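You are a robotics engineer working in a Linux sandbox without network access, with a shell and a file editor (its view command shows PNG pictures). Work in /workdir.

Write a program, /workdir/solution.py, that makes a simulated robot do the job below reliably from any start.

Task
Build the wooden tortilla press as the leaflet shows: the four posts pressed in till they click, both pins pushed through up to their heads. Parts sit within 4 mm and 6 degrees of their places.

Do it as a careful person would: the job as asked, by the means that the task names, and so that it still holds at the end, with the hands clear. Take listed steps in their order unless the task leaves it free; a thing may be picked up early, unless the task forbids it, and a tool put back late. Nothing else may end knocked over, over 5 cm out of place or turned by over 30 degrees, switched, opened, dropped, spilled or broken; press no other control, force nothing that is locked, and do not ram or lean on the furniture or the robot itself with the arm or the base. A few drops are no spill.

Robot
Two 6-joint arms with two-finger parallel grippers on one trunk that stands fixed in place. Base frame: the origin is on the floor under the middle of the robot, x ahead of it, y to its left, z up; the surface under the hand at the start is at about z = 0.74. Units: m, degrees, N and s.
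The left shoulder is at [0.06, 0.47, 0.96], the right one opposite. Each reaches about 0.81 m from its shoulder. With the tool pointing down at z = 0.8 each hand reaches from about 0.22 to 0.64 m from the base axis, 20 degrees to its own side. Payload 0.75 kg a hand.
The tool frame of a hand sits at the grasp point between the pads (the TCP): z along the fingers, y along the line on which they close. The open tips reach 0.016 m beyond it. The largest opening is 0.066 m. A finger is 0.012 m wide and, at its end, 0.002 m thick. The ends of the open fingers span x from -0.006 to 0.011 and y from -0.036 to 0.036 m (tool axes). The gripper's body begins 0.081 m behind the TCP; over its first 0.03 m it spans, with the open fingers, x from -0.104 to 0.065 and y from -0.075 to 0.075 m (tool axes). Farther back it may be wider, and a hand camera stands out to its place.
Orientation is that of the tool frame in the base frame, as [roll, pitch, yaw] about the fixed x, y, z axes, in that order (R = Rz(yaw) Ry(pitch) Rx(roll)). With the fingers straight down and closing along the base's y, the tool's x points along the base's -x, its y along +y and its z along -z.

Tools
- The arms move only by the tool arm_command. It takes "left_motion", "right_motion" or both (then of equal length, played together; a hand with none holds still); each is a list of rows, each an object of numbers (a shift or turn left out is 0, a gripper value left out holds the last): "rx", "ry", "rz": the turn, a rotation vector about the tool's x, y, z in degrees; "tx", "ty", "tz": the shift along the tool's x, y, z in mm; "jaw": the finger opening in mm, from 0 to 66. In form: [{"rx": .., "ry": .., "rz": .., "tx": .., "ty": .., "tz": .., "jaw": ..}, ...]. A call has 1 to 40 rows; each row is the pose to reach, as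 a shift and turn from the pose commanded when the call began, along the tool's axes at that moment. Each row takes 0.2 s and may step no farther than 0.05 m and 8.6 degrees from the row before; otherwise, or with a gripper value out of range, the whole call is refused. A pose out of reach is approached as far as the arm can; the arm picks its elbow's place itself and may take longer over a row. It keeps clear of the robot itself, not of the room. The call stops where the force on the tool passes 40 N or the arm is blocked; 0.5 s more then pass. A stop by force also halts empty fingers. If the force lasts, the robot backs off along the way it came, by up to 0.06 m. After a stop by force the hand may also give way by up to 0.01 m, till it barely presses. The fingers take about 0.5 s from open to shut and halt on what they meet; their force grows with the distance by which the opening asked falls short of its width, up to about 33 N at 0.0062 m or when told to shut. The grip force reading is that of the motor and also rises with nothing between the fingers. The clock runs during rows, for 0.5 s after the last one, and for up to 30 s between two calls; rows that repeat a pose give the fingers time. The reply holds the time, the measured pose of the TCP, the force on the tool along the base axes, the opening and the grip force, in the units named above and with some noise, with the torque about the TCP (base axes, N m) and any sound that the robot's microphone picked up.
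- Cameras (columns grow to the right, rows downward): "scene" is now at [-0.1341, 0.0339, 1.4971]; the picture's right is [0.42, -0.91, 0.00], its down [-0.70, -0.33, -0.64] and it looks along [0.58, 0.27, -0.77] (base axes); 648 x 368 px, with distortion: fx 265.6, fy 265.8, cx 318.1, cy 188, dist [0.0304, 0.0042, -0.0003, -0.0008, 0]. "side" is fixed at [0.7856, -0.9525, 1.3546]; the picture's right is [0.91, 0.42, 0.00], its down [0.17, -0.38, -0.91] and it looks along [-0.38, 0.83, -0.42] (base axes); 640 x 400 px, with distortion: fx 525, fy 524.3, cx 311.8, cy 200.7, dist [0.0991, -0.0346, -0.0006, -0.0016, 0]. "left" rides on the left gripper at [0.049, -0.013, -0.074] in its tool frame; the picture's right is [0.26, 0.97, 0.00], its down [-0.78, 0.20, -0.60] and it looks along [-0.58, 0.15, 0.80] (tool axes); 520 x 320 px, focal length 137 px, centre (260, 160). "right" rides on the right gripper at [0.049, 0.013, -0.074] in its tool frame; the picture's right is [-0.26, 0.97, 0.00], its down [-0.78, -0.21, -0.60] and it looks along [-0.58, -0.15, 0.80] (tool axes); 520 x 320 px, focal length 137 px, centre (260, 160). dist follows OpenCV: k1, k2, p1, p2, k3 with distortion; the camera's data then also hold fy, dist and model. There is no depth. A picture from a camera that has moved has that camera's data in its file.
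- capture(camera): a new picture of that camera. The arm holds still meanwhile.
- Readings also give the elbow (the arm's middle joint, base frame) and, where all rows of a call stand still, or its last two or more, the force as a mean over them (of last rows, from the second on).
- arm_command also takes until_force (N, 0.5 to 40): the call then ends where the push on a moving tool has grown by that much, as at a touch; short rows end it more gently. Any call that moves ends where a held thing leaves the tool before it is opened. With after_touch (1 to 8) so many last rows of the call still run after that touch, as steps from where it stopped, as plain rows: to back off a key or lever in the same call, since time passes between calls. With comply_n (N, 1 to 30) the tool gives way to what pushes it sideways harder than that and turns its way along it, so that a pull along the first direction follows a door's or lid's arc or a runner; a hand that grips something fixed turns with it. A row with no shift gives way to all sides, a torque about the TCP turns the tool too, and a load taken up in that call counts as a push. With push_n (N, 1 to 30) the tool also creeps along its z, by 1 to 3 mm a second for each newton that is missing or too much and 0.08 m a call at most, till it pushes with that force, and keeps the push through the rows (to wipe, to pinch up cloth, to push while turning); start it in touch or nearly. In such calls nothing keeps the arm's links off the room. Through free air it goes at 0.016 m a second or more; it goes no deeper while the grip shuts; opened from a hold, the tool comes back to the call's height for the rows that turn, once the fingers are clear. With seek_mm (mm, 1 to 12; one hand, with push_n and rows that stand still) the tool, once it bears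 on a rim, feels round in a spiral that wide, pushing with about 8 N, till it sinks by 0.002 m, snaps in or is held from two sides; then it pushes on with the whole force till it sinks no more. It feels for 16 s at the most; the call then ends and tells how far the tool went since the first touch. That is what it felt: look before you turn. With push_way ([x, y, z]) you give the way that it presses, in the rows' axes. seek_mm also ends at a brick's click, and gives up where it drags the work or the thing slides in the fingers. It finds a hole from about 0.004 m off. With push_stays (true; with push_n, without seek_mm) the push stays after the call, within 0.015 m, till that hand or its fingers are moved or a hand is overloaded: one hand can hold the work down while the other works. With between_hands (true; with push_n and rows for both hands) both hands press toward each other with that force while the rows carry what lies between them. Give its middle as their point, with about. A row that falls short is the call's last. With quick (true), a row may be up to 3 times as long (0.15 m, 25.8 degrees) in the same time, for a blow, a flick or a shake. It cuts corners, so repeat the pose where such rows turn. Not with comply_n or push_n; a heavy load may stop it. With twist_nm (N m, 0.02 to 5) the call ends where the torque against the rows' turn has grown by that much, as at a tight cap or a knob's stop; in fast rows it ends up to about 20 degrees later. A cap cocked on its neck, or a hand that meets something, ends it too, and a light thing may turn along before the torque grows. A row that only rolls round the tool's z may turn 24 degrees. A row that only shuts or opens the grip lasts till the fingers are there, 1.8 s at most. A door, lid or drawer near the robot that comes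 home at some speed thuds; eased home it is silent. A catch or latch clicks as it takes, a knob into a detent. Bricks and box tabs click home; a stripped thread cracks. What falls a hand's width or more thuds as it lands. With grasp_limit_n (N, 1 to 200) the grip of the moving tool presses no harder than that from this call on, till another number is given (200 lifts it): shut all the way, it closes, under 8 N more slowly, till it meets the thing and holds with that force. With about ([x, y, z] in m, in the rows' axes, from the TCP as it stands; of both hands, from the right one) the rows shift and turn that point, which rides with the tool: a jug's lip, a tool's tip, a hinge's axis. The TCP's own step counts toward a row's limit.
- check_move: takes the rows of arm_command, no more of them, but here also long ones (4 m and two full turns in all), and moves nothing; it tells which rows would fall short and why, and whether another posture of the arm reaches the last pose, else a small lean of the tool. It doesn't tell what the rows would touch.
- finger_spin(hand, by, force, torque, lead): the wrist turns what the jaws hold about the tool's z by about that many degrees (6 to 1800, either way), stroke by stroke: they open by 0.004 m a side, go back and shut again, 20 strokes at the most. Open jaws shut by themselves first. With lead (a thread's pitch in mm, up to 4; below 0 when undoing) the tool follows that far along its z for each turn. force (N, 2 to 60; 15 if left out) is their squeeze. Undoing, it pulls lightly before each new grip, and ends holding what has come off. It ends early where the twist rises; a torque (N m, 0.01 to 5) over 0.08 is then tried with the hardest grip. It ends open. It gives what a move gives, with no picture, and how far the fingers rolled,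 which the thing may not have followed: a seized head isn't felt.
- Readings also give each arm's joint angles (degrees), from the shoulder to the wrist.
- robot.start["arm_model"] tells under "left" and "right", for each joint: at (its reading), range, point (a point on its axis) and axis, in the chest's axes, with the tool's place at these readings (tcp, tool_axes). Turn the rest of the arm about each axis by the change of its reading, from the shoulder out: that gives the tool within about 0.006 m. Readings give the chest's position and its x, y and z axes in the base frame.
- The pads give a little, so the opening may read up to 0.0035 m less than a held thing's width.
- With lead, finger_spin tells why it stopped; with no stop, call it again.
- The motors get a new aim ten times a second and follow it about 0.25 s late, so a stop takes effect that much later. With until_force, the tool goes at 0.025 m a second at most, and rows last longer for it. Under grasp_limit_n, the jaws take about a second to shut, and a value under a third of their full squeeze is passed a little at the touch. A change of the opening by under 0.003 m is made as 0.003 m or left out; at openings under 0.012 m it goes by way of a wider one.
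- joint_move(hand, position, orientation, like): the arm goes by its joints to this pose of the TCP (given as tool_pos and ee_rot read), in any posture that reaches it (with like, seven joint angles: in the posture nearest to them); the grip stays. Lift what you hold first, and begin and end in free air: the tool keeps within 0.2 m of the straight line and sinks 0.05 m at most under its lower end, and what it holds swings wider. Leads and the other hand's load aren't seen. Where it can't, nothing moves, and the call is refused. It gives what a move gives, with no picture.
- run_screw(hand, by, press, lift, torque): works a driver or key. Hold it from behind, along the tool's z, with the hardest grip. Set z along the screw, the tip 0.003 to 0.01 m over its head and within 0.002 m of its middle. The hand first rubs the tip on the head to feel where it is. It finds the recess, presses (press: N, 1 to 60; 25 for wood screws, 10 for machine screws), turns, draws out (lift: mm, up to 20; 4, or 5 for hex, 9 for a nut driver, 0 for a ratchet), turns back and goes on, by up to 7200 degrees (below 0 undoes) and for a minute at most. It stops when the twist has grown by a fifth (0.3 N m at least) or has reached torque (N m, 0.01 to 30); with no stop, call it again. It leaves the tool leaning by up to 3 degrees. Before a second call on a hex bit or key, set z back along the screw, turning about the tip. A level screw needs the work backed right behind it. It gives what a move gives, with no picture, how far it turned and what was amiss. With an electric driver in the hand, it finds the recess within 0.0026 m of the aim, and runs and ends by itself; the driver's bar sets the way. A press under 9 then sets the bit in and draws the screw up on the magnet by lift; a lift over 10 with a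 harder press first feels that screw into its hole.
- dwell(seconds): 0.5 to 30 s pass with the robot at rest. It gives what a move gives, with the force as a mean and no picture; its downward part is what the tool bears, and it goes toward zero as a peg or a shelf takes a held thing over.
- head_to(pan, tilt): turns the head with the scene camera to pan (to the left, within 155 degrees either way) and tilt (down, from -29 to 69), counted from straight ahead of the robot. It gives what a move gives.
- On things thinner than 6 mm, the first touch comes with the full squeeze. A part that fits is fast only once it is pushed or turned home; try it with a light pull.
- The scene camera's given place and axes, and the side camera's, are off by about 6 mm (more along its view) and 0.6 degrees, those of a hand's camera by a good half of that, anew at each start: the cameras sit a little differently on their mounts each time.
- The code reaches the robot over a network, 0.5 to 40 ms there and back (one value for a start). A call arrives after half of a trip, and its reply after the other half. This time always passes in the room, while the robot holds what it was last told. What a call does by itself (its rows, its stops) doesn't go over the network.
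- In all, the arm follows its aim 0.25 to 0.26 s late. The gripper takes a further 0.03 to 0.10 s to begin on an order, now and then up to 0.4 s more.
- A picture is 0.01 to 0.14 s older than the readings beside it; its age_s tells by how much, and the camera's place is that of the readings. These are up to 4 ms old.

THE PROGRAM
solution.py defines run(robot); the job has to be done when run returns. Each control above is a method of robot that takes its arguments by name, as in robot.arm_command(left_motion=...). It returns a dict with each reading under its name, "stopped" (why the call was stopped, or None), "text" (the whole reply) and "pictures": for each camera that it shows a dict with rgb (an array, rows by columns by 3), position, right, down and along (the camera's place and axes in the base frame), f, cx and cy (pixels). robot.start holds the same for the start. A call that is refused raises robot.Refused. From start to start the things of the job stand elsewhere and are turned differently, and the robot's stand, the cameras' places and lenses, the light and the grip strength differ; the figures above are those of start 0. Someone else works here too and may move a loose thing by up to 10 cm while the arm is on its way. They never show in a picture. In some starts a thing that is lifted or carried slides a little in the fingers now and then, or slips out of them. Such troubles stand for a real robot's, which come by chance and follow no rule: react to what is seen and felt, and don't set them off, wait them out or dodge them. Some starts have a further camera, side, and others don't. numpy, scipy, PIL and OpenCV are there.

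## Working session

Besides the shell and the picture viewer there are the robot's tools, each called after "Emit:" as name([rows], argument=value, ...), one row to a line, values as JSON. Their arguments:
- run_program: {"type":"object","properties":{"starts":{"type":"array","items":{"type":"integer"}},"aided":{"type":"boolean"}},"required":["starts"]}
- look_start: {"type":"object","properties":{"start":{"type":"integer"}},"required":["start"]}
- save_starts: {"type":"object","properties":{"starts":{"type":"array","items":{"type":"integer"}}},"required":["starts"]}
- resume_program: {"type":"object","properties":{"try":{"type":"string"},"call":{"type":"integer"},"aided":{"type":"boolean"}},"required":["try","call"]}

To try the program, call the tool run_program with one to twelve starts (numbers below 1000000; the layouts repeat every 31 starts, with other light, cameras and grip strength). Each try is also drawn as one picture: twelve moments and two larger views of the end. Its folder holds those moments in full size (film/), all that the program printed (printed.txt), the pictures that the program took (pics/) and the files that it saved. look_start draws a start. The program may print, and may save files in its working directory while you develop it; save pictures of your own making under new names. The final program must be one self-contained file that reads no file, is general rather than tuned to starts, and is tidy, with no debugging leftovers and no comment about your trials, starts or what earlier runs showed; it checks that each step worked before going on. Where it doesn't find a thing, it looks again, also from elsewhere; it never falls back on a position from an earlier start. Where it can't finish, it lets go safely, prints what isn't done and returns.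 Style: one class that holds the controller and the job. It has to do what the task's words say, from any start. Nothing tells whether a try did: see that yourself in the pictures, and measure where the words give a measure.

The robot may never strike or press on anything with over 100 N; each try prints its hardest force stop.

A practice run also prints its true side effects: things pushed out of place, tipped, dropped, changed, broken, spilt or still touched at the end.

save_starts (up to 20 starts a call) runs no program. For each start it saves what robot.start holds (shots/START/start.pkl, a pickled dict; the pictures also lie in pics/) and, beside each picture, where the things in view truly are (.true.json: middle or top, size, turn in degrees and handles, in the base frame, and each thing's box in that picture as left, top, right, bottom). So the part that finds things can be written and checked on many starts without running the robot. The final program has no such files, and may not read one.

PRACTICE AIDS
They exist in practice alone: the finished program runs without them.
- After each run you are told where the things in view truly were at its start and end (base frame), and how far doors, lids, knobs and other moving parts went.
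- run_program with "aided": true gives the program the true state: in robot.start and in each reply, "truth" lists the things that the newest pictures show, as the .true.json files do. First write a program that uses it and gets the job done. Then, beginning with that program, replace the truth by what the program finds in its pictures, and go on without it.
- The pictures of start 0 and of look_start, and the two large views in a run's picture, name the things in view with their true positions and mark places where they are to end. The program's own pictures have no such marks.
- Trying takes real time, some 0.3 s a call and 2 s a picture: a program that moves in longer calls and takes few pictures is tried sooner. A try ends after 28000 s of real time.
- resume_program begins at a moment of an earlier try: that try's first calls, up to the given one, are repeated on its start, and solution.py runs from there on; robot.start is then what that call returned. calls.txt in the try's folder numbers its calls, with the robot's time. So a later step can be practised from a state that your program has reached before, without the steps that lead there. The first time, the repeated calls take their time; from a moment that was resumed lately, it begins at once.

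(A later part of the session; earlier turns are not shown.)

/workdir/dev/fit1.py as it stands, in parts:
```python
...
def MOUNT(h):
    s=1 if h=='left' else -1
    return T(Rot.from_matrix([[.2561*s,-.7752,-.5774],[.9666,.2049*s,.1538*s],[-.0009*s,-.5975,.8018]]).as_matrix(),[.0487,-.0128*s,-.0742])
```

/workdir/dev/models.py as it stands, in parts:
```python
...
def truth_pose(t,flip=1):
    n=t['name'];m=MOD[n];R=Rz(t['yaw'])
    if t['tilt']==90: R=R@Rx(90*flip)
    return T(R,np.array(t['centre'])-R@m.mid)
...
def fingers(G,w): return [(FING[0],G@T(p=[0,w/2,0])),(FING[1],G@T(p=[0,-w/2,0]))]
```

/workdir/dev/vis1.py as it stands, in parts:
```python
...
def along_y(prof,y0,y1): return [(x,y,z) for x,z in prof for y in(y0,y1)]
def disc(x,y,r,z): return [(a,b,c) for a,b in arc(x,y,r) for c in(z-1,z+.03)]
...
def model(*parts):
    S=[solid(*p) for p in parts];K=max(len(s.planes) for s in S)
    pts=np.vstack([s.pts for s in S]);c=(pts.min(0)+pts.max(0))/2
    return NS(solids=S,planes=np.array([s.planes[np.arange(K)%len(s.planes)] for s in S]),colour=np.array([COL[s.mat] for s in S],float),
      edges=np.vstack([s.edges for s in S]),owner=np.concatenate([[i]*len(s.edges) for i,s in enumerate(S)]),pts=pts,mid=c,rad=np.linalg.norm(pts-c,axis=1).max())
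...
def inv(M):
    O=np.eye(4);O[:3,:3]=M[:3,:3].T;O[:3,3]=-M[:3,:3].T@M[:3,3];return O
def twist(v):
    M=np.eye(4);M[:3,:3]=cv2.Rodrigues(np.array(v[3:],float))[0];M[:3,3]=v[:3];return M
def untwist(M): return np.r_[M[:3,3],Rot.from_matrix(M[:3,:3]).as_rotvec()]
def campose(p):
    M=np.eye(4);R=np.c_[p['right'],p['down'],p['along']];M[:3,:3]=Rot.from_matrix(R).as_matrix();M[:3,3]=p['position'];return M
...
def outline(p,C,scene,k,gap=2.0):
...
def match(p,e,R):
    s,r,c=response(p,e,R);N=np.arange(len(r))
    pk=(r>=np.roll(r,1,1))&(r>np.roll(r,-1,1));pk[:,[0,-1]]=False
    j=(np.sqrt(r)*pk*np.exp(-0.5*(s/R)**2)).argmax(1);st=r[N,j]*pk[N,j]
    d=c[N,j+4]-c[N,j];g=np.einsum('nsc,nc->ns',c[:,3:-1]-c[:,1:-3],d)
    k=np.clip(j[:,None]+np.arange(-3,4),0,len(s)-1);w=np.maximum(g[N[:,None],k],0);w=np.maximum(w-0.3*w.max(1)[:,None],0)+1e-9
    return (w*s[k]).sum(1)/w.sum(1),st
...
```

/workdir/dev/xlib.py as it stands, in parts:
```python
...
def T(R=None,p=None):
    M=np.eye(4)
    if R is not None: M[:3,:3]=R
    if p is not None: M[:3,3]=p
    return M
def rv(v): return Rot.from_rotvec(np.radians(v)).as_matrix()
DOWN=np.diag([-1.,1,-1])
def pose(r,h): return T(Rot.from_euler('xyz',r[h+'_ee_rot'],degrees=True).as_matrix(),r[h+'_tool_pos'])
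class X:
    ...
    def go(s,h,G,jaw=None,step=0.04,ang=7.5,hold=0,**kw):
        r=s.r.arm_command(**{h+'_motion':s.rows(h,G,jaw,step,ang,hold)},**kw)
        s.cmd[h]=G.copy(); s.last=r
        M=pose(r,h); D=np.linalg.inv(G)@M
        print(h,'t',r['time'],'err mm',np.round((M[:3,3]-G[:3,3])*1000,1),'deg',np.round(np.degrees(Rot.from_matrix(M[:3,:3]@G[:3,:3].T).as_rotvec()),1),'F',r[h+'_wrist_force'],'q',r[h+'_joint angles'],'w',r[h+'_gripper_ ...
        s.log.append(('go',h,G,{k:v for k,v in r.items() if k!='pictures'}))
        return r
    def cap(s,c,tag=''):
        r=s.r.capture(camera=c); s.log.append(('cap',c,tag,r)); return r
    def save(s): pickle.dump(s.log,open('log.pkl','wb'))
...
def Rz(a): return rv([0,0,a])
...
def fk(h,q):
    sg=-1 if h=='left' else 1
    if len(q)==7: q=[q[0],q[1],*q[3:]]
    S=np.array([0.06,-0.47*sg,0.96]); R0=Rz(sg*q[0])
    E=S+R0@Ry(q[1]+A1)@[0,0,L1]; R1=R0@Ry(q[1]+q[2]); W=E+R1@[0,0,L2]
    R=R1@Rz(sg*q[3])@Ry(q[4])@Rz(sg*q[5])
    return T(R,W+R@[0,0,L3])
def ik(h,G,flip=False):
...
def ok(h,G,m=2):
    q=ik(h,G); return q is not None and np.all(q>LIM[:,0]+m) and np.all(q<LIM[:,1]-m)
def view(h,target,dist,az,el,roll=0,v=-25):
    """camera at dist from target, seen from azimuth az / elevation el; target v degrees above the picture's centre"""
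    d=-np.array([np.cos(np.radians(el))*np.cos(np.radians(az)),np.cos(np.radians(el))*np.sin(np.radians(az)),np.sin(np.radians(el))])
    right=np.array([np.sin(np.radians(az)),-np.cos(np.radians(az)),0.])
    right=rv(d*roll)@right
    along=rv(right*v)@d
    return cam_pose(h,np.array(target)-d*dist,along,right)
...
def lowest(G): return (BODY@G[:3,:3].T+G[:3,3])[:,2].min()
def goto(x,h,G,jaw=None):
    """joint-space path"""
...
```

View /workdir/tmp/m.png

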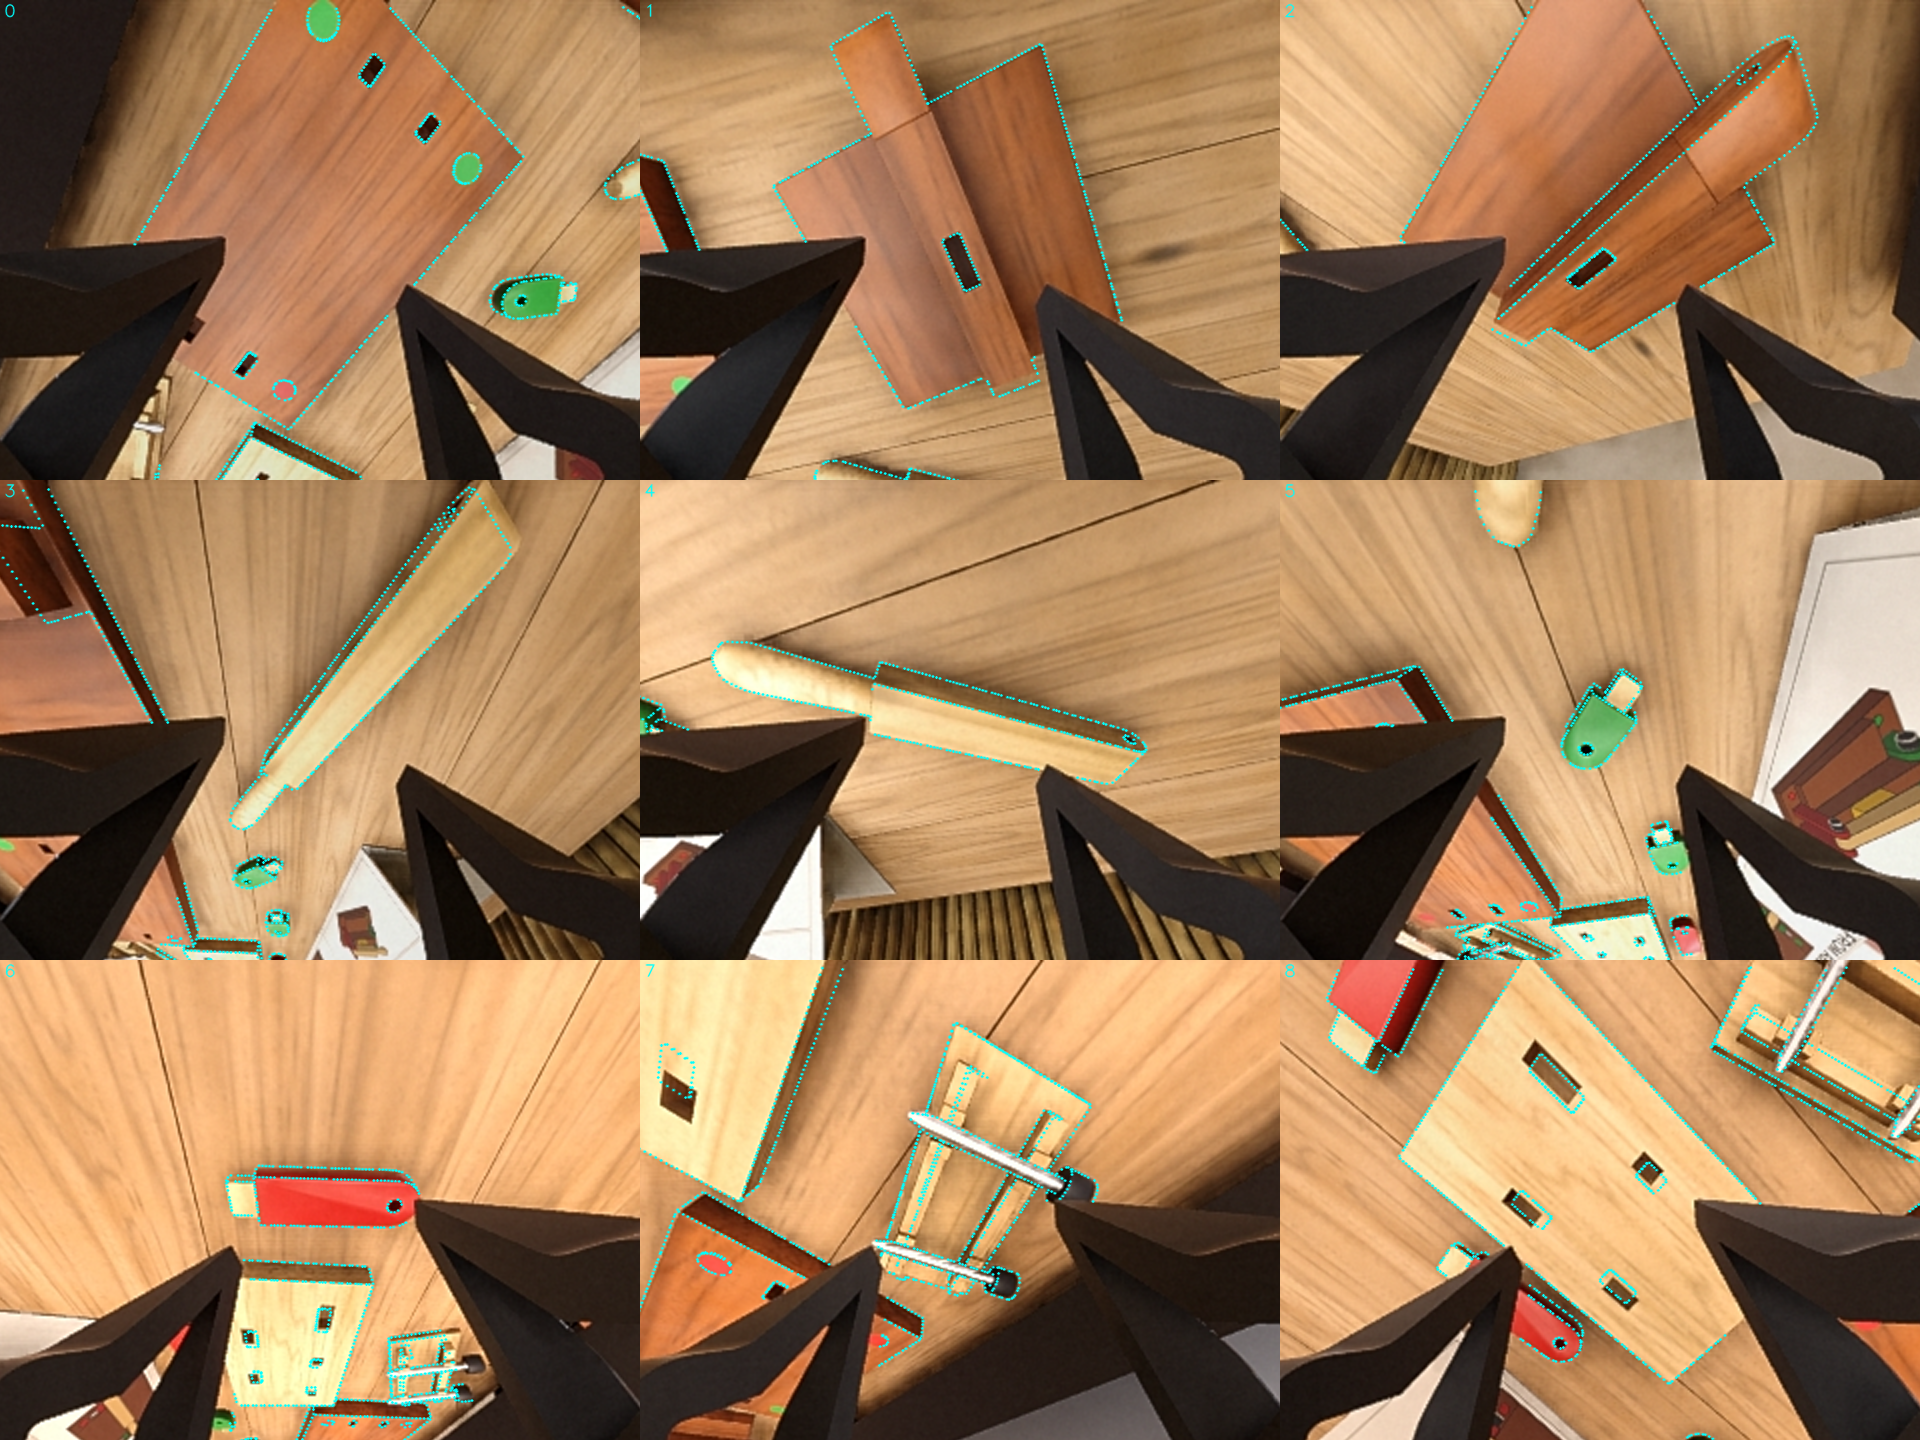

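```bash
cd /workdir; cat > dev/ba.py <<'E'
import pickle,sys,json; sys.path.insert(0,'.')
from dev.fit1 import *; from dev.xlib import pose; from dev.mont import mont
import dev.vis1 as V
np.set_printoptions(suppress=True,linewidth=200)
PAR=dict(sxg=102,sxr=102,swg=7,swr=11,sy=23.5,sh=4.5,dx=102,dy=60,dr=9,pt=16,px0=85,px1=85,rx=82,rw=15,ph=31,pr=15,phx=102,hr=4.3,bs=15,bw=5,bx=0,
 h1=31,h2=80,r1=15,t1=6.5,t2=10.5,tt=4,tl=16,tl2=16,pw=15,pth=7.5,phr=4.3,bh=22,bl=30,bb=15,lr=12,ll=160,lw=15,lhx=0,lhr=4.3,lh0=10,lh1=11.5,le=234,hl=16,hd=9.5,sr=3.8,tip=68,tipr=1,pl=78,
 ax=70,ay=30,aw=15,ah=5,b1x=0,b2x=-70,b1w=7.5,cx1=40,cx2=-40,cy=35,cw=11.5,rz=6,ry0=-18,ry1=27,rwd=4,rh=20,rl=60,hz=31)
def build(g):
    g=NS(**g)
    def post(h,tw,tl,mat):
        return [(along_y(arc(0,h,g.pw,0,180,8)+[(-g.pw,0),(g.pw,0)],-g.pth,g.pth),mat),(box(-tw,tw,-g.tt,g.tt,-tl,0.5),'pine'),(along_y(arc(0,h+(g.hz-31),g.phr,0,360,12),-g.pth-.03,g.pth+.03),'hole')]
    return {
'press base':[(box(-130,130,-85,85,-22,0),'brown'),
  *[(box(x-w,x+w,y-g.sh,y+g.sh,-1,.03),'hole') for x,w in((-g.sxg,g.swg),(g.sxr,g.swr)) for y in(-g.sy,g.sy)],
  *[(disc(x,y,g.dr,0),c) for x,c in((-g.dx,'gdot'),(g.dx,'rdot')) for y in(-g.dy,g.dy)]],
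'top plate':[(box(-85,85,-85,85,0,g.pt),'brown'),(along_y(arc(-g.phx,g.ph,g.pr,90,270,8)+[(g.rx,g.ph-g.pr),(g.rx,g.ph+g.pr)],-g.rw,g.rw),'brown'),
  (box(g.bx-g.bs,g.bx+g.bs,-g.bw,g.bw,45,g.ph+g.pr+.03),'hole'),(along_y(arc(-g.px0-17,g.px1-54,g.hr,0,360,12),-g.rw-.03,g.rw+.03),'hole')],
'short post':post(g.h1,g.t1,g.tl,'green'),'tall post':post(g.h2,g.t2,g.tl2,'red'),
'pressure block':[(box(-g.bl,g.bl,-g.bb,g.bb,22-g.bh,22),'yellow'),(box(-14,14,-4,4,-12,22.5-g.bh),'pine')],
'press lever':[(along_y(arc(0,0,g.lr,-90,90,8)+[(-g.ll,g.lr),(-g.ll,-g.lr)],-g.lw,g.lw),'beech'),
  ([(x,a,b) for x,r in((-159,g.lh0),(-220,g.lh1),(4-g.le,9),(-g.le,4)) for a,b in arc(0,0,r)],'beech'),(along_y(arc(g.lhx,0,g.lhr,0,360,12),-g.lw-.03,g.lw+.03),'hole')],
'steel pin':[(along_y(arc(0,0,g.hd),-g.hl,0),'black'),(along_y(arc(0,0,g.sr),-1,g.tip)+along_y(arc(0,0,g.tipr),g.pl-1,g.pl),'steel')],
'slotted board':[(box(-110,110,-60,60,-20,0),'pine'),*[(box(x-w,x+w,y-g.ah,y+g.ah,-1,.03),'pinehole') for x,y,w in((g.b2x,-g.ay,g.b1w),(g.b1x,-g.ay,g.b1w),(g.ax,-g.ay,g.aw),(g.cx2,g.cy,g.cw),(g.cx1,g.cy,g.cw))]],
'pin rest':[(box(-70,70,-35,35,0,g.rz),'beech'),*[(box(-g.rl,g.rl,y-g.rwd,y+g.rwd,g.rz-1,g.rh),'beech') for y in(g.ry0,g.ry1)]],
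}
def sens(par):
    """models and d(edge sample)/d(par)"""
    B=build(par);M={n:model(*b) for n,b in B.items()};S={}
    D=[build({**par,k:par[k]+1}) for k in par]
    for n,b in B.items():
        rows=[]
        for j,(pts,_) in enumerate(b):
            pts=np.array(pts,float);dp=np.array([np.array(d[n][j][0],float)-pts for d in D]);E=M[n].solids[j].edges
            for e in E:
                v=pts-e[:3]*1000;t=v@e[3:6];on=np.linalg.norm(v-t[:,None]*e[3:6],axis=1)<0.01
                a=np.where(on&(t>0),t,1e9).argmin();c=np.where(on&(t<0),-t,1e9).argmin();f=t[a]/(t[a]-t[c])
                rows.append(dp[:,a]*(1-f)+dp[:,c]*f)
        S[n]=np.array(rows)/1000
    return M,S
def bundle(views,things,par,iters=(3,2,2,1.5,1.5,1.5),maxd=0.3,free6=()):
    keys=list(par);p0=np.array([par[k] for k in keys],float);nv,nt,npar=len(views),len(things),len(keys)
    T0=[t[1].copy() for t in things]
    for R in iters:
        M,S=sens(par);scene=[(M[n],P) for n,P in things];N=6*nv+6*nt+npar;H=np.zeros((N,N));b=np.zeros(N);allr=[]
        for v,(h,p,r,C) in enumerate(views):
            sc=scene+fingers(C@inv(MOUNT(h)),r[h+'_gripper_width'])
            for k,(n,P) in enumerate(things):
                if np.linalg.norm(P[:3,3]-C[:3,3])>maxd: continue
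                e=outline(p,C,sc,k)
                if len(e.P)<5: continue
                d,st=match(p,e,R);A=inv(C)@P;Pc=tf(A,e.P);J=np.zeros((len(d),N));Jc=jac(p,Pc,e.n);g=Jc[:,:3]@A[:3,:3]
                J[:,6*v:6*v+6]=Jc;J[:,6*nv+6*k:6*nv+6*k+6]=np.c_[g,np.cross(e.P,g)];J[:,-npar:]=np.einsum('nc,npc->np',g,S[n][e.i])
                w=np.clip(st/0.15,0,1)**2*(st>0.03)/(1+(d/(0.5*R))**2)**2/0.4**2;H+=J.T@(J*w[:,None]);b+=J.T@(w*d);allr+=list(d[st>.05])
        for k,(n,P) in enumerate(things):
            Rr=P[:3,:3];W=np.zeros((6,6));W[:3,:3]=Rr.T@np.diag([.0005,.0005,.0002]).__pow__(1)@Rr
            W=np.zeros((6,6));W[:3,:3]=Rr.T@np.diag(np.array([.001,.001,.0001])**-2.)@Rr;W[3:,3:]=Rr.T@np.diag(np.array([.0005,.0005,.007])**-2.)@Rr
            s=slice(6*nv+6*k,6*nv+6*k+6);H[s,s]+=W;b[s]-=W@untwist(inv(T0[k])@P)
        H[np.arange(6*nv),np.arange(6*nv)]+=np.tile([1e4]*3+[1e3]*3,nv);H[-npar:,-npar:]+=np.eye(npar)/2**2
        x=np.linalg.solve(H,b)
        views=[(h,p,r,C@inv(twist(x[6*v:6*v+6]))) for v,(h,p,r,C) in enumerate(views)]
        things=[(n,P@twist(x[6*nv+6*k:6*nv+6*k+6])) for k,(n,P) in enumerate(things)];par={k:par[k]+x[N-npar+i] for i,k in enumerate(keys)}
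        print(R,'median |res|',np.median(np.abs(allr)).round(3))
    sd=np.sqrt(np.diag(np.linalg.inv(H)))[-npar:]
    print(' '.join(f'{k}={par[k]:.2f}({s:.2f})' for k,s in zip(keys,sd)))
    return views,things,par
if __name__=='__main__':
    views=pickle.load(open('tmp/cams6.pkl','rb'))
    th=[t for t in json.load(open('shots/3/pics/000_scene.true.json'))['things'] if t['name'] in MOD]
    things=[(t['name'],truth_pose(t)) for t in th]
    views,things,par=bundle(views,things,PAR,(5,4,3,2,2,1.5,1.5,1.5))
    pickle.dump((views,things,par),open('tmp/ba6.pkl','wb'))
    for (n,P),t in zip(things,th): print(n,((P-truth_pose(t))[:3,3]*1000).round(1),np.degrees(untwist(inv(truth_pose(t))@P)[3:]).round(2))
E
time python3 dev/ba.py
cat > tmp/b.py <<'E'
import pickle,sys; sys.path.insert(0,'.')
from dev.fit1 import *; from dev.xlib import *
np.set_printoptions(suppress=True,linewidth=200)
views,things,par=pickle.load(open('tmp/ba6.pkl','rb'))
for h in('left','right'):
    V=[(campose(p)@inv(MOUNT(h)),C) for hh,p,r,C in views if hh==h]
    Q=[ik(h,G) for G,C in V]
    def lever(q):
        a=np.radians([q[1]+A1,q[1]+q[2]]);G=fk(h,q);return np.sin(a[0]),np.sin(a[1]),np.sin(np.radians(q[1]+q[2]+q[4]))
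    for name in('joint','joint+sag','world','world+tool','joint+sag+world'):
        def res(x):
            o=[]
            for (G,C),q in zip(V,Q):
                P=G.copy()
                if 'joint' in name:
                    dq=x[:6].copy()
                    if 'sag' in name:
                        s=lever(q);dq[1]+=x[12]*(s[0]+.6*s[1]);dq[2]+=x[13]*s[1];dq[4]+=x[14]*s[2]
                    P=fk(h,q+dq)
                if 'world' in name: P[:3,:3]=rv(x[15:18])@P[:3,:3];P[:3,3]+=x[18:21]/1000
                if 'tool' in name: P[:3,:3]=P[:3,:3]@rv(x[21:24])
                E=untwist(inv(P@twist(np.r_[x[6:9]/1000,np.radians(x[9:12])]))@C@inv(MOUNT(h)));o+=[*E[:3]*1000,*np.degrees(E[3:])*3]
            return np.r_[o,x[6:9]/3,x[9:12]/.35,x/20]
        s=least_squares(res,np.zeros(24),loss='soft_l1');r=s.fun[:6*len(V)].reshape(-1,6)/[1,1,1,3,3,3]
        print(h,name,'med',np.median(np.abs(r),0).round(2),'\n    ',s.x.round(1))
    print(r.round(1))
E
python3 tmp/b.py
```

```text
5 median |res| 0.335
4 median |res| 0.236
3 median |res| 0.226
2 median |res| 0.201
2 median |res| 0.192
1.5 median |res| 0.176
1.5 median |res| 0.166
1.5 median |res| 0.163
sxg=101.64(0.08) sxr=101.71(0.09) swg=7.25(0.07) swr=10.57(0.09) sy=23.50(0.04) sh=4.64(0.04) dx=101.71(0.04) dy=59.95(0.03) dr=8.93(0.02) pt=14.71(0.13) px0=84.74(0.62) px1=82.41(0.66) rx=78.06(0.13) rw=14.97(0.05) ph=31.35(0.21) pr=13.58(0.20) phx=102.10(0.17) hr=4.90(0.49) bs=15.23(0.11) bw=5.09(0.05) bx=0.12(0.13) h1=31.11(0.08) h2=79.87(0.08) r1=15.00(2.00) t1=7.20(0.05) t2=10.68(0.05) tt=4.19(0.06) tl=16.05(0.10) tl2=15.72(0.08) pw=15.03(0.02) pth=6.50(0.04) phr=4.28(0.10) bh=21.40(0.15) bl=29.32(0.05) bb=14.53(0.04) lr=11.20(0.26) ll=161.64(0.53) lw=14.96(0.06) lhx=0.58(0.72) lhr=4.44(0.37) lh0=8.64(0.17) lh1=12.02(0.19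) le=234.50(0.61) hl=15.60(0.06) hd=9.18(0.03) sr=2.38(0.02) tip=73.24(0.48) tipr=0.97(0.49) pl=77.99(1.94) ax=70.05(0.04) ay=29.92(0.03) aw=15.70(0.04) ah=5.33(0.02) b1x=0.03(0.06) b2x=-75.09(0.08) b1w=7.59(0.04) cx1=40.03(0.06) cx2=-39.87(0.10) cy=34.95(0.04) cw=11.08(0.04) rz=5.04(0.12) ry0=-20.14(0.05) ry1=25.11(0.05) rwd=4.79(0.03) rh=17.43(0.12) rl=59.91(0.08) hz=31.29(0.14)
press base [-0.4  0.6  0.1] [-0.01  0.01 -0.31]
top plate [-1.   1.2  0. ] [-0.   -0.   -0.22]
pressure block [ 0.3 -0.7 -0.1] [-0.    0.    0.29]
press lever [ 0.6  0.6 -0. ] [ 0.   -0.01 -0.1 ]
steel pin [-0.   0.1  0.1] [ 0.02  0.   -0.17]
steel pin [ 0.1 -0.6  0.2] [ 0.04 -0.   -0.42]
short post [ 0.6  0.1 -0. ] [-0.    0.17  0.  ]
short post [ 0.1 -0.1 -0. ] [-0.   -0.66  0.  ]
tall post [ 0.2 -0.1 -0.2] [ 0.01 -0.04  0.01]
tall post [-0.  -0.2  0.3] [-0.01  0.48 -0.01]
slotted board [-0.  -0.5 -0.1] [ 0.02  0.01 -0.01]
pin rest [-0.4 -0.5 -0.2] [0.   0.   0.01]
left joint med [0.51 0.51 0.7  0.14 0.15 0.07] 
     [ 1.3  0.6 -1.  -3.6  1.4 -1.7 -0.2  1.7  1.1  0.1 -0.5  0.   0.   0.   0.   0.   0.   0.   0.   0.   0.   0.   0.   0. ]
left joint+sag med [0.27 0.31 0.28 0.12 0.18 0.08] 
     [ 1.3  1.2 -0.4 -3.6  1.4 -1.7 -0.3  1.8 -0.1  0.1 -0.5  0.  -0.3 -0.9 -0.2  0.   0.   0.   0.   0.   0.   0.   0.   0. ]
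left world med [0.67 0.84 1.31 0.61 0.52 0.5 ] 
     [ 0.   0.   0.   0.   0.   0.  -0.1  0.5  2.7 -0.1 -0.4  0.2  0.   0.   0.   2.9 -0.2 -4.7  0.9 -0.3  1.9  0.   0.   0. ]
left world+tool med [0.67 0.84 1.3  0.54 0.59 0.46] 
     [ 0.   0.   0.   0.   0.   0.  -0.1  0.5  2.7  0.  -0.   0.   0.   0.   0.   2.9 -0.2 -4.   0.9 -0.3  1.8 -0.1 -0.5  1. ]
left joint+sag+world med [0.34 0.19 0.25 0.07 0.11 0.06] 
     [ 1.3  0.4 -0.3 -3.7  1.3 -1.7 -0.1  1.8 -0.1  0.  -0.6  0.  -0.1 -0.6 -0.1  0.1  0.4  0.1  0.5 -0.9 -2.2  0.   0.   0. ]
[[ 0.3  0.2  0.1  0.1  0.  -0. ]
 [-1.  -0.4  0.3 -0.1  0.2  0.1]
 [-0.4 -0.  -0.1  0.  -0.  -0.1]
 [ 0.3  0.1  0.3 -0.2 -0.2  0. ]
 [ 0.1  0.1  0.3 -0.1 -0.1  0. ]
 [-0.6 -0.  -0.  -0.1  0.   0.1]
 [ 0.4  0.1  0.1 -0.  -0.1  0.1]
 [ 0.3  0.4 -0.7  0.1 -0.2 -0.2]
 [ 0.1  0.3 -0.1  0.1  0.2  0.1]
 [-0.  -0.2 -0.7 -0.1  0.1  0.1]
 [ 0.8 -0.6  0.7 -0.  -0.6 -0. ]
 [-0.3 -0.2 -0.4  0.  -0.  -0.1]
 [ 0.5 -0.5 -0.2 -0.2 -0.2  0. ]
 [-0.4  0.2  0.4  0.3  0.  -0. ]
 [-0.3  0.8 -0.2  0.3  0.3 -0.1]]
right joint med [0.39 1.01 0.88 0.22 0.17 0.1 ] 
     [-0.3  0.8 -1.3 -0.9  2.8  0.8 -0.9 -2.1  0.8 -0.3  0.1  0.   0.   0.   0.   0.   0.   0.   0.   0.   0.   0.   0.   0. ]
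right joint+sag med [0.71 1.11 0.48 0.24 0.16 0.09] 
     [-0.3  1.5 -1.3 -0.9  2.6  0.8 -1.  -2.1 -0.5 -0.3  0.1  0.  -0.5 -0.1  0.   0.   0.   0.   0.   0.   0.   0.   0.   0. ]
right world med [0.88 1.   1.01 0.18 0.3  0.18] 
     [ 0.   0.   0.   0.   0.   0.  -0.8 -1.3  3.8 -0.2 -0.2  1.  -0.  -0.   0.  -2.1  1.4  0.5  2.1 -5.4  2.7  0.   0.   0. ]
right world+tool med [0.88 1.01 1.01 0.27 0.33 0.19] 
     [ 0.   0.   0.   0.   0.   0.  -0.8 -1.3  3.8 -0.   0.   0.  -0.   0.   0.  -2.1  1.5  1.2  2.1 -5.4  2.7 -0.1 -0.2  1.8]
right joint+sag+world med [0.23 0.11 0.56 0.14 0.04 0.05] 
     [ 0.4  0.3 -0.4 -1.2  1.8  1.6 -0.4 -1.7  2.3 -0.1  0.   0.  -0.3  0.5  0.3 -0.1  0.7 -0.1  6.2 -0.5  1.5  0.   0.   0. ]
[[-0.1  0.4  0.2  0.2  0.   0.1]
 [ 0.3  0.   0.1  0.  -0.   0. ]
 [-0.3  0.4  0.6  0.1  0.1 -0. ]
 [ 0.4  0.9  0.1  0.3  0.1  0.1]
 [-0.3 -0.1 -0.  -0.1 -0.  -0. ]
 [-0.9  0.2  0.3  0.2  0.   0.1]
 [-0.  -1.2  1.1 -0.4 -0.2 -0.1]
 [-0.6 -1.5 -1.2 -1.5  1.1 -0.7]
 [ 0.4  0.  -1.4 -0.1  0.1  0. ]
 [ 0.  -0.4 -0.9 -0.2 -0.  -0. ]
 [ 0.1  0.1 -1.  -0.   0.   0. ]
 [ 0.   0.1 -0.7 -0.1 -0.   0. ]
 [ 0.3  0.1  0.4  0.  -0.1  0.1]
 [ 0.2 -0.1  0.5  0.2 -0.  -0.1]
 [ 0.   0.1  0.5  0.  -0.   0.1]
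 [ 0.1 -0.1  0.8  0.  -0.2  0. ]]
real	0m9.548s
user	0m15.065s
sys	0m0.308s
```

```bash
cd /workdir
cat > dev/e1.py <<'E'
def send(x,h,Ps,**kw):
    rows=[]
    for M in Ps:
        D=np.linalg.inv(x.cmd[h])@M
        rows.append(dict(zip(('rx','ry','rz','tx','ty','tz'),map(float,[*np.degrees(Rot.from_matrix(D[:3,:3]).as_rotvec()),*D[:3,3]*1000]))))
    r=x.r.arm_command(**{h+'_motion':rows},**kw); x.cmd[h]=Ps[-1]
    return r
def strip(r): return {k:v for k,v in r.items() if k not in('pictures','truth')}
def run(robot):
    x=X(robot);h='left';t0=time.time()
    print(robot.start['left_tool_pos'],robot.start['left_ee_rot'])
    r=send(x,h,[x.cmd[h]]*3);print(r['left_tool_pos'],r['left_ee_rot'],r['left_mean force'])
    r=robot.joint_move(hand=h,position=[0.36,0.25,0.9],orientation=[180,0,180]);print(r['text'])
    x.cmd[h]=T(DOWN,[0.36,0.25,0.9]);q0=ik(h,x.cmd[h]);print(q0)
    x.log.append(('jm',q0,strip(r)))
    for j in range(6):
        for a in [.25,.5,.75,1,1.5,2,3,4,3.5,3,2.5,2,1.5,1,0,-1,-2,-4,-3,-2,-1,0]:
            q=q0.copy();q[j]+=a
            r=send(x,h,[fk(h,q)]*2);x.log.append((j,q,strip(r)))
    r=robot.dwell(seconds=10);x.log.append(('dw',q,strip(r)))
    print(r['text'])
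    print(time.time()-t0)
    x.save()
E
cat dev/xlib.py dev/e1.py > solution.py
```

```text
(no output)
```

Emit:
run_program(starts=[3])

```text
start 3: the program ran to its end; ended at 137 s after 135 calls; force stops 0; side effects: none; picture: runs/007_start3/film.png
truly, at the start (base frame, m): press base middle [0.31, 0.132, 0.751], turned -95.0 degrees; top plate middle [0.322, 0.435, 0.763], turned 11.0 degrees; pressure block middle [0.276, -0.287, 0.757], turned -12.0 degrees; press lever middle [0.545, 0.386, 0.752], turned 58.0 degrees; steel pin middle [0.249, -0.069, 0.764], turned -73.0 degrees; steel pin middle [0.27, -0.137, 0.764], turned -73.0 degrees; short post middle [0.492, 0.196, 0.747], turned -50.0 degrees; short post middle [0.514, 0.063, 0.747], turned 4.0 degrees; tall post middle [0.513, -0.146, 0.747], turned -177.0 degrees; tall post middle [0.401, -0.308, 0.747], turned -87.0 degrees; slotted board middle [0.42, -0.14, 0.75], turned -90.0 degrees; pin rest middle [0.265, -0.101, 0.752], turned -73.0 degrees; leaflet middle [0.673, 0.029, 0.873], turned -96.0 degrees
truly, at the end (base frame, m): press base middle [0.31, 0.132, 0.751], turned -95.0 degrees; top plate middle [0.322, 0.435, 0.763], turned 11.0 degrees; pressure block middle [0.276, -0.287, 0.757], turned -12.0 degrees; press lever middle [0.545, 0.386, 0.752], turned 58.0 degrees; steel pin middle [0.249, -0.069, 0.764], turned -73.0 degrees; steel pin middle [0.27, -0.137, 0.764], turned -73.0 degrees; short post middle [0.492, 0.196, 0.747], turned -50.0 degrees; short post middle [0.514, 0.063, 0.747], turned 4.0 degrees; tall post middle [0.513, -0.146, 0.747], turned -177.0 degrees; tall post middle [0.401, -0.308, 0.747], turned -87.0 degrees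; slotted board middle [0.42, -0.14, 0.75], turned -90.0 degrees; pin rest middle [0.265, -0.101, 0.752], turned -73.0 degrees; leaflet middle [0.673, 0.029, 0.873], turned -96.0 degrees
[0.3203, 0.1513, 1.0418] [179.1, -0.7, 179.8]
[0.3201, 0.1516, 1.0418] [179.0, -0.8, 179.8] [-0.53, 0.67, -0.68]
time: 2.5
left_tool_pos: [0.3571, 0.2497, 0.8921]
left_ee_rot: [179.1, -1.2, 179.9]
left_wrist_force: [3.2, -2.3, -1.3]
left_ft_torque: [0.03, 0.04, 0.06]
left_gripper_width: 0.0659
left_grip_force: 0.0
left_joint angles: [36.6, 11.1, 0.0, 109.1, 0.0, 61.3, 36.4]
left_elbow: [0.153, 0.4011, 1.243]
right_tool_pos: [0.3642, -0.2047, 1.033]
right_ee_rot: [-179.3, -0.9, -179.8]
right_wrist_force: [-1.0, 0.5, -0.2]
right_ft_torque: [0.01, -0.06, -0.01]
right_gripper_width: 0.0659
right_grip_force: 0.1
right_joint angles: [41.0, 9.5, 0.0, 83.1, 0.1, 88.6, 40.8]
right_elbow: [0.1421, -0.399, 1.2459]
chest position: [0.0, -0.0, 0.96]
chest axes: [[1.0, 0.0, 0.0], [0.0, 1.0, 0.0], [0.0, 0.0, 1.0]]
head pan, tilt: [14.5, 47.4]
[ 36.25383774   9.80462205 109.24608392  -0.          60.94929403
  36.25383774]
time: 136.6
left_tool_pos: [0.3562, 0.2526, 0.8925]
left_ee_rot: [179.4, -1.0, 179.5]
left_wrist_force: [1.2, -0.5, -1.0]
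left_mean force: [0.61, -0.26, -0.02]
left_ft_torque: [0.03, 0.05, -0.03]
left_gripper_width: 0.0659
left_grip_force: 0.0
left_joint angles: [36.2, 10.4, 0.0, 110.1, 0.2, 60.7, 35.6]
left_elbow: [0.1511, 0.4028, 1.2441]
right_tool_pos: [0.3646, -0.2045, 1.0331]
right_ee_rot: [-179.3, -1.0, -179.8]
right_wrist_force: [-0.5, -0.7, 0.0]
right_mean force: [-0.01, 0.03, 0.02]
right_ft_torque: [0.0, -0.01, -0.03]
right_gripper_width: 0.0659
right_grip_force: 0.1
right_joint angles: [41.0, 9.6, 0.0, 82.9, 0.1, 88.7, 40.8]
right_elbow: [0.1421, -0.399, 1.2459]
chest position: [0.0, -0.0, 0.96]
chest axes: [[1.0, 0.0, 0.0], [0.0, 1.0, 0.0], [0.0, 0.0, 1.0]]
head pan, tilt: [14.5, 47.4]
203.99153542518616
```

```bash
cd /workdir; cat > tmp/b.py <<'E'
import pickle,sys,glob; sys.path.insert(0,'.')
from dev.xlib import *
np.set_printoptions(suppress=True,linewidth=200)
L=pickle.load(open(sorted(glob.glob('runs/*/log.pkl'))[-1],'rb'));h='left'
def J(q):
    G=fk(h,q);o=[]
    for j in range(6):
        d=np.zeros(6);d[j]=.01;H=fk(h,q+d);o.append(np.r_[H[:3,3]-G[:3,3],Rot.from_matrix(H[:3,:3]@G[:3,:3].T).as_rotvec()]/np.radians(.01))
    return np.array(o).T
q0=L[0][1]
for j in range(6):
    l=[x for x in L if x[0]==j]
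    qr=np.array([ik(h,pose(x[2],h)) for x in l]);qc=np.array([x[1] for x in l])
    tau=np.array([J(q).T@np.r_[x[2]['left_wrist_force'],x[2]['left_ft_torque']] for q,x in zip(qr,l)])
    print(j,'cmd',(qc-q0)[:,j]);print('  read',(qr-q0)[:,j].round(2));print('  tau',tau[:,j].round(2));print('  K',np.polyfit((qr-qc)[:,j],tau[:,j],1).round(3),'others sd',(qr-qc).std(0).round(2))
print((ik(h,pose(L[-1][2],h))-L[-1][1]).round(2),(ik(h,pose(L[-2][2],h))-L[-1][1]).round(2))
E
python3 tmp/b.py
```

```text
0 cmd [ 0.25  0.5   0.75  1.    1.5   2.    3.    4.    3.5   3.    2.5   2.    1.5   1.    0.   -1.   -2.   -4.   -3.   -2.   -1.    0.  ]
  read [ 0.31  0.31  0.4   0.74  1.27  1.54  2.63  3.88  3.88  3.23  2.9   2.25  1.84  1.53  0.45 -0.61 -1.63 -3.81 -3.3  -2.2  -1.4  -0.24]
  tau [ 0.    0.   -0.05 -0.27 -0.18  0.02 -0.11  0.08 -0.05  0.09  0.24  0.04  0.37 -0.04 -0.   -0.01  0.12  0.19 -0.04 -0.29  0.06 -0.35]
  K [ 0.246 -0.015] others sd [0.32 0.07 0.14 0.09 0.17 0.13]
1 cmd [ 0.25  0.5   0.75  1.    1.5   2.    3.    4.    3.5   3.    2.5   2.    1.5   1.    0.   -1.   -2.   -4.   -3.   -2.   -1.    0.  ]
  read [ 1.03  1.09  1.05  1.18  1.76  2.27  3.17  4.07  4.02  4.08  4.08  3.39  2.91  2.49  1.15  0.37 -0.59 -2.71 -2.7  -1.86 -0.68  0.21]
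  tau [-0.11  0.3  -0.11 -0.06  0.06 -0.3  -0.05 -0.59  0.18  0.31  0.52  0.09  0.66  0.27  0.18  0.05  0.52 -0.04 -0.22 -0.62 -0.03 -0.09]
  K [ 0.429 -0.275] others sd [0.03 0.54 0.05 0.09 0.15 0.09]
2 cmd [ 0.25  0.5   0.75  1.    1.5   2.    3.    4.    3.5   3.    2.5   2.    1.5   1.    0.   -1.   -2.   -4.   -3.   -2.   -1.    0.  ]
  read [ 0.76  0.78  1.2   1.38  1.77  2.26  3.49  4.61  4.48  3.83  3.45  2.94  2.12  1.59  0.32 -0.25 -1.19 -3.16 -2.7  -1.65 -1.02  0.18]
  tau [ 0.86 -0.61 -0.09 -0.48 -0.65  0.19 -1.   -0.93  0.66  0.64  1.59  1.09  1.34  1.53  1.08  0.8   0.84  0.55 -0.73 -0.61 -0.72 -0.94]
  K [ 2.084 -0.904] others sd [0.03 0.04 0.27 0.07 0.21 0.09]
3 cmd [ 0.25  0.5   0.75  1.    1.5   2.    3.    4.    3.5   3.    2.5   2.    1.5   1.    0.   -1.   -2.   -4.   -3.   -2.   -1.    0.  ]
  read [ 0.01  0.66  0.73  0.91  1.49  2.07  2.81  3.8   3.71  3.39  2.9   2.17  1.75  1.36  0.02 -0.71 -1.91 -3.88 -2.89 -2.24 -0.78 -0.13]
  tau [-0.05  0.16 -0.04 -0.02 -0.09 -0.06  0.   -0.09  0.05  0.08 -0.05  0.2   0.1   0.16 -0.04 -0.01 -0.05 -0.14  0.14 -0.12 -0.07 -0.1 ]
  K [ 0.252 -0.021] others sd [0.02 0.03 0.18 0.2  0.18 0.07]
4 cmd [ 0.25  0.5   0.75  1.    1.5   2.    3.    4.    3.5   3.    2.5   2.    1.5   1.    0.   -1.   -2.   -4.   -3.   -2.   -1.    0.  ]
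  read [-0.1   0.32  0.32  0.75  1.07  1.9   3.07  3.84  3.85  3.19  2.12  1.97  1.42  0.78 -0.06 -1.22 -2.25 -3.91 -3.07 -2.37 -1.12 -0.12]
  tau [-0.12  0.18 -0.19 -0.17 -0.14  0.23 -0.14 -0.22  0.49  0.21 -0.35  0.12  0.1   0.19  0.21  0.08 -0.06  0.25  0.65  0.09 -0.05  0.36]
  K [0.744 0.183] others sd [0.02 0.03 0.04 0.13 0.2  0.1 ]
5 cmd [ 0.25  0.5   0.75  1.    1.5   2.    3.    4.    3.5   3.    2.5   2.    1.5   1.    0.   -1.   -2.   -4.   -3.   -2.   -1.    0.  ]
  read [-0.17  0.11  0.36  0.74  0.78  1.62  2.73  3.35  3.34  3.27  2.78  2.75  1.66  1.69 -0.07 -0.46 -1.88 -3.44 -3.1  -2.31 -1.88 -0.67]
  tau [ 0.   -0.01 -0.05 -0.05 -0.07 -0.01 -0.05 -0.1  -0.06  0.04  0.03  0.04  0.03  0.08  0.03  0.07  0.08  0.07 -0.04 -0.04 -0.07 -0.03]
  K [0.099 0.005] others sd [0.02 0.03 0.07 0.09 0.14 0.46]
[-0.03  0.62  0.78  0.11 -0.23 -0.59] [-0.06  0.59  0.81  0.2  -0.3  -0.67]
```

```bash
cd /workdir
cat > dev/e1.py <<'E'
def run(robot):
    x=X(robot);t0=time.time()
    for h,p in(('left',[0.36,0.25,0.9]),('right',[0.36,-0.25,0.9])):
        robot.joint_move(hand=h,position=p,orientation=[180,0,180]);x.cmd[h]=T(DOWN,p)
    for jaw in(66,30,0):
        x.go('left',x.cmd['left'],jaw=jaw,hold=4);x.cap('left','own')
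    P=np.array([0.36,0.10,0.88])
    goto(x,'left',T(DOWN,P),jaw=30)
    for el,dist in((8,0.17),(40,0.2)):
        G=view('right',P+[0,0,0.04],dist,-100,el,180,v=-25)
        print(ik('right',G),G.round(2))
        if not ok('right',G):
            G=view('right',P+[0,0,0.04],dist,-100,el,0,v=-25);print(ik('right',G),G.round(2))
        goto(x,'right',G)
        for a in (0,-30,-60,-90,-135,-180) if el<20 else (-180,-90,-45,0,45,90):
            r=goto(x,'left',T(DOWN@Rz(-a+0),P));x.cap('right','other')
    x.cap('side','side');x.cap('scene','scene')
    print(time.time()-t0,t0)
    x.save()
E
python3 - <<'E'
from dev.xlib import *
P=np.array([0.36,0.10,0.88])
for el,dist in((8,0.17),(40,0.2)):
  for roll in (0,180):
    G=view('right',P+[0,0,0.04],dist,-100,el,roll,v=-25);print(el,roll,ik('right',G),G[:3,2].round(2),G[:3,3].round(3),lowest(G))
for a in(-180,-90,0,90): print(a,ik('left',T(DOWN@Rz(-a),P)).round())
E

```

```text
8 0 [  50.28078201   20.48740395  107.86824977  117.32818423   31.66503142
 -147.22649724] [ 0.16  0.93 -0.34] [0.346 0.02  0.966] 0.9163949076143001
8 180 [ 48.66973697  40.22473025 112.19796681 146.58421284  70.40306012
  -0.20061203] [0.17 0.98 0.07] [0.344 0.01  0.898] 0.7710037193655672
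40 0 [ 55.06715611  22.09124812  74.95322971  20.11239723  49.26030219
 -48.5212962 ] [ 0.11  0.61 -0.79] [0.348 0.033 1.022] 1.003375585023508
40 180 [ 48.86110449  14.77959952 110.11415807  95.55906396  27.25831379
  52.82596759] [ 0.15  0.87 -0.47] [ 0.341 -0.01   0.969] 0.901503913041385
-180 [  51.   29.   83.   -0.   68. -129.]
-90 [ 51.  29.  83.  -0.  68. -39.]
0 [51. 29. 83. -0. 68. 51.]
90 [ 51.  29.  83.  -0.  68. 141.]
```

```bash
cd /workdir; python3 - <<'E'
s=open('dev/e1.py').read()
s=s.replace("((8,0.17),(40,0.2))","((0,0.235),(35,0.27))").replace("el,180,v=-25","el,0,v=-25")
open('dev/e1.py','w').write(s)
from dev.xlib import *
P=np.array([0.36,0.10,0.88])
for el,dist in((0,0.235),(35,0.27)):
    G=view('right',P+[0,0,0.04],dist,-100,el,0,v=-25);print(el,ik('right',G),G[:3,2].round(2),G[:3,3].round(3),lowest(G))
E
cat dev/xlib.py dev/e1.py > solution.py
```

```text
0 [  43.53776782   16.75430852  124.71868717  130.00418695   49.4088623
 -165.83014143] [ 0.17  0.96 -0.2 ] [ 0.333 -0.05   0.954] 0.8905971155855625
35 [ 50.22480711   7.70336273  91.50579958  28.53630644  45.33680888
 -58.57207529] [ 0.12  0.67 -0.73] [ 0.337 -0.032  1.056] 1.0375384213301664
```

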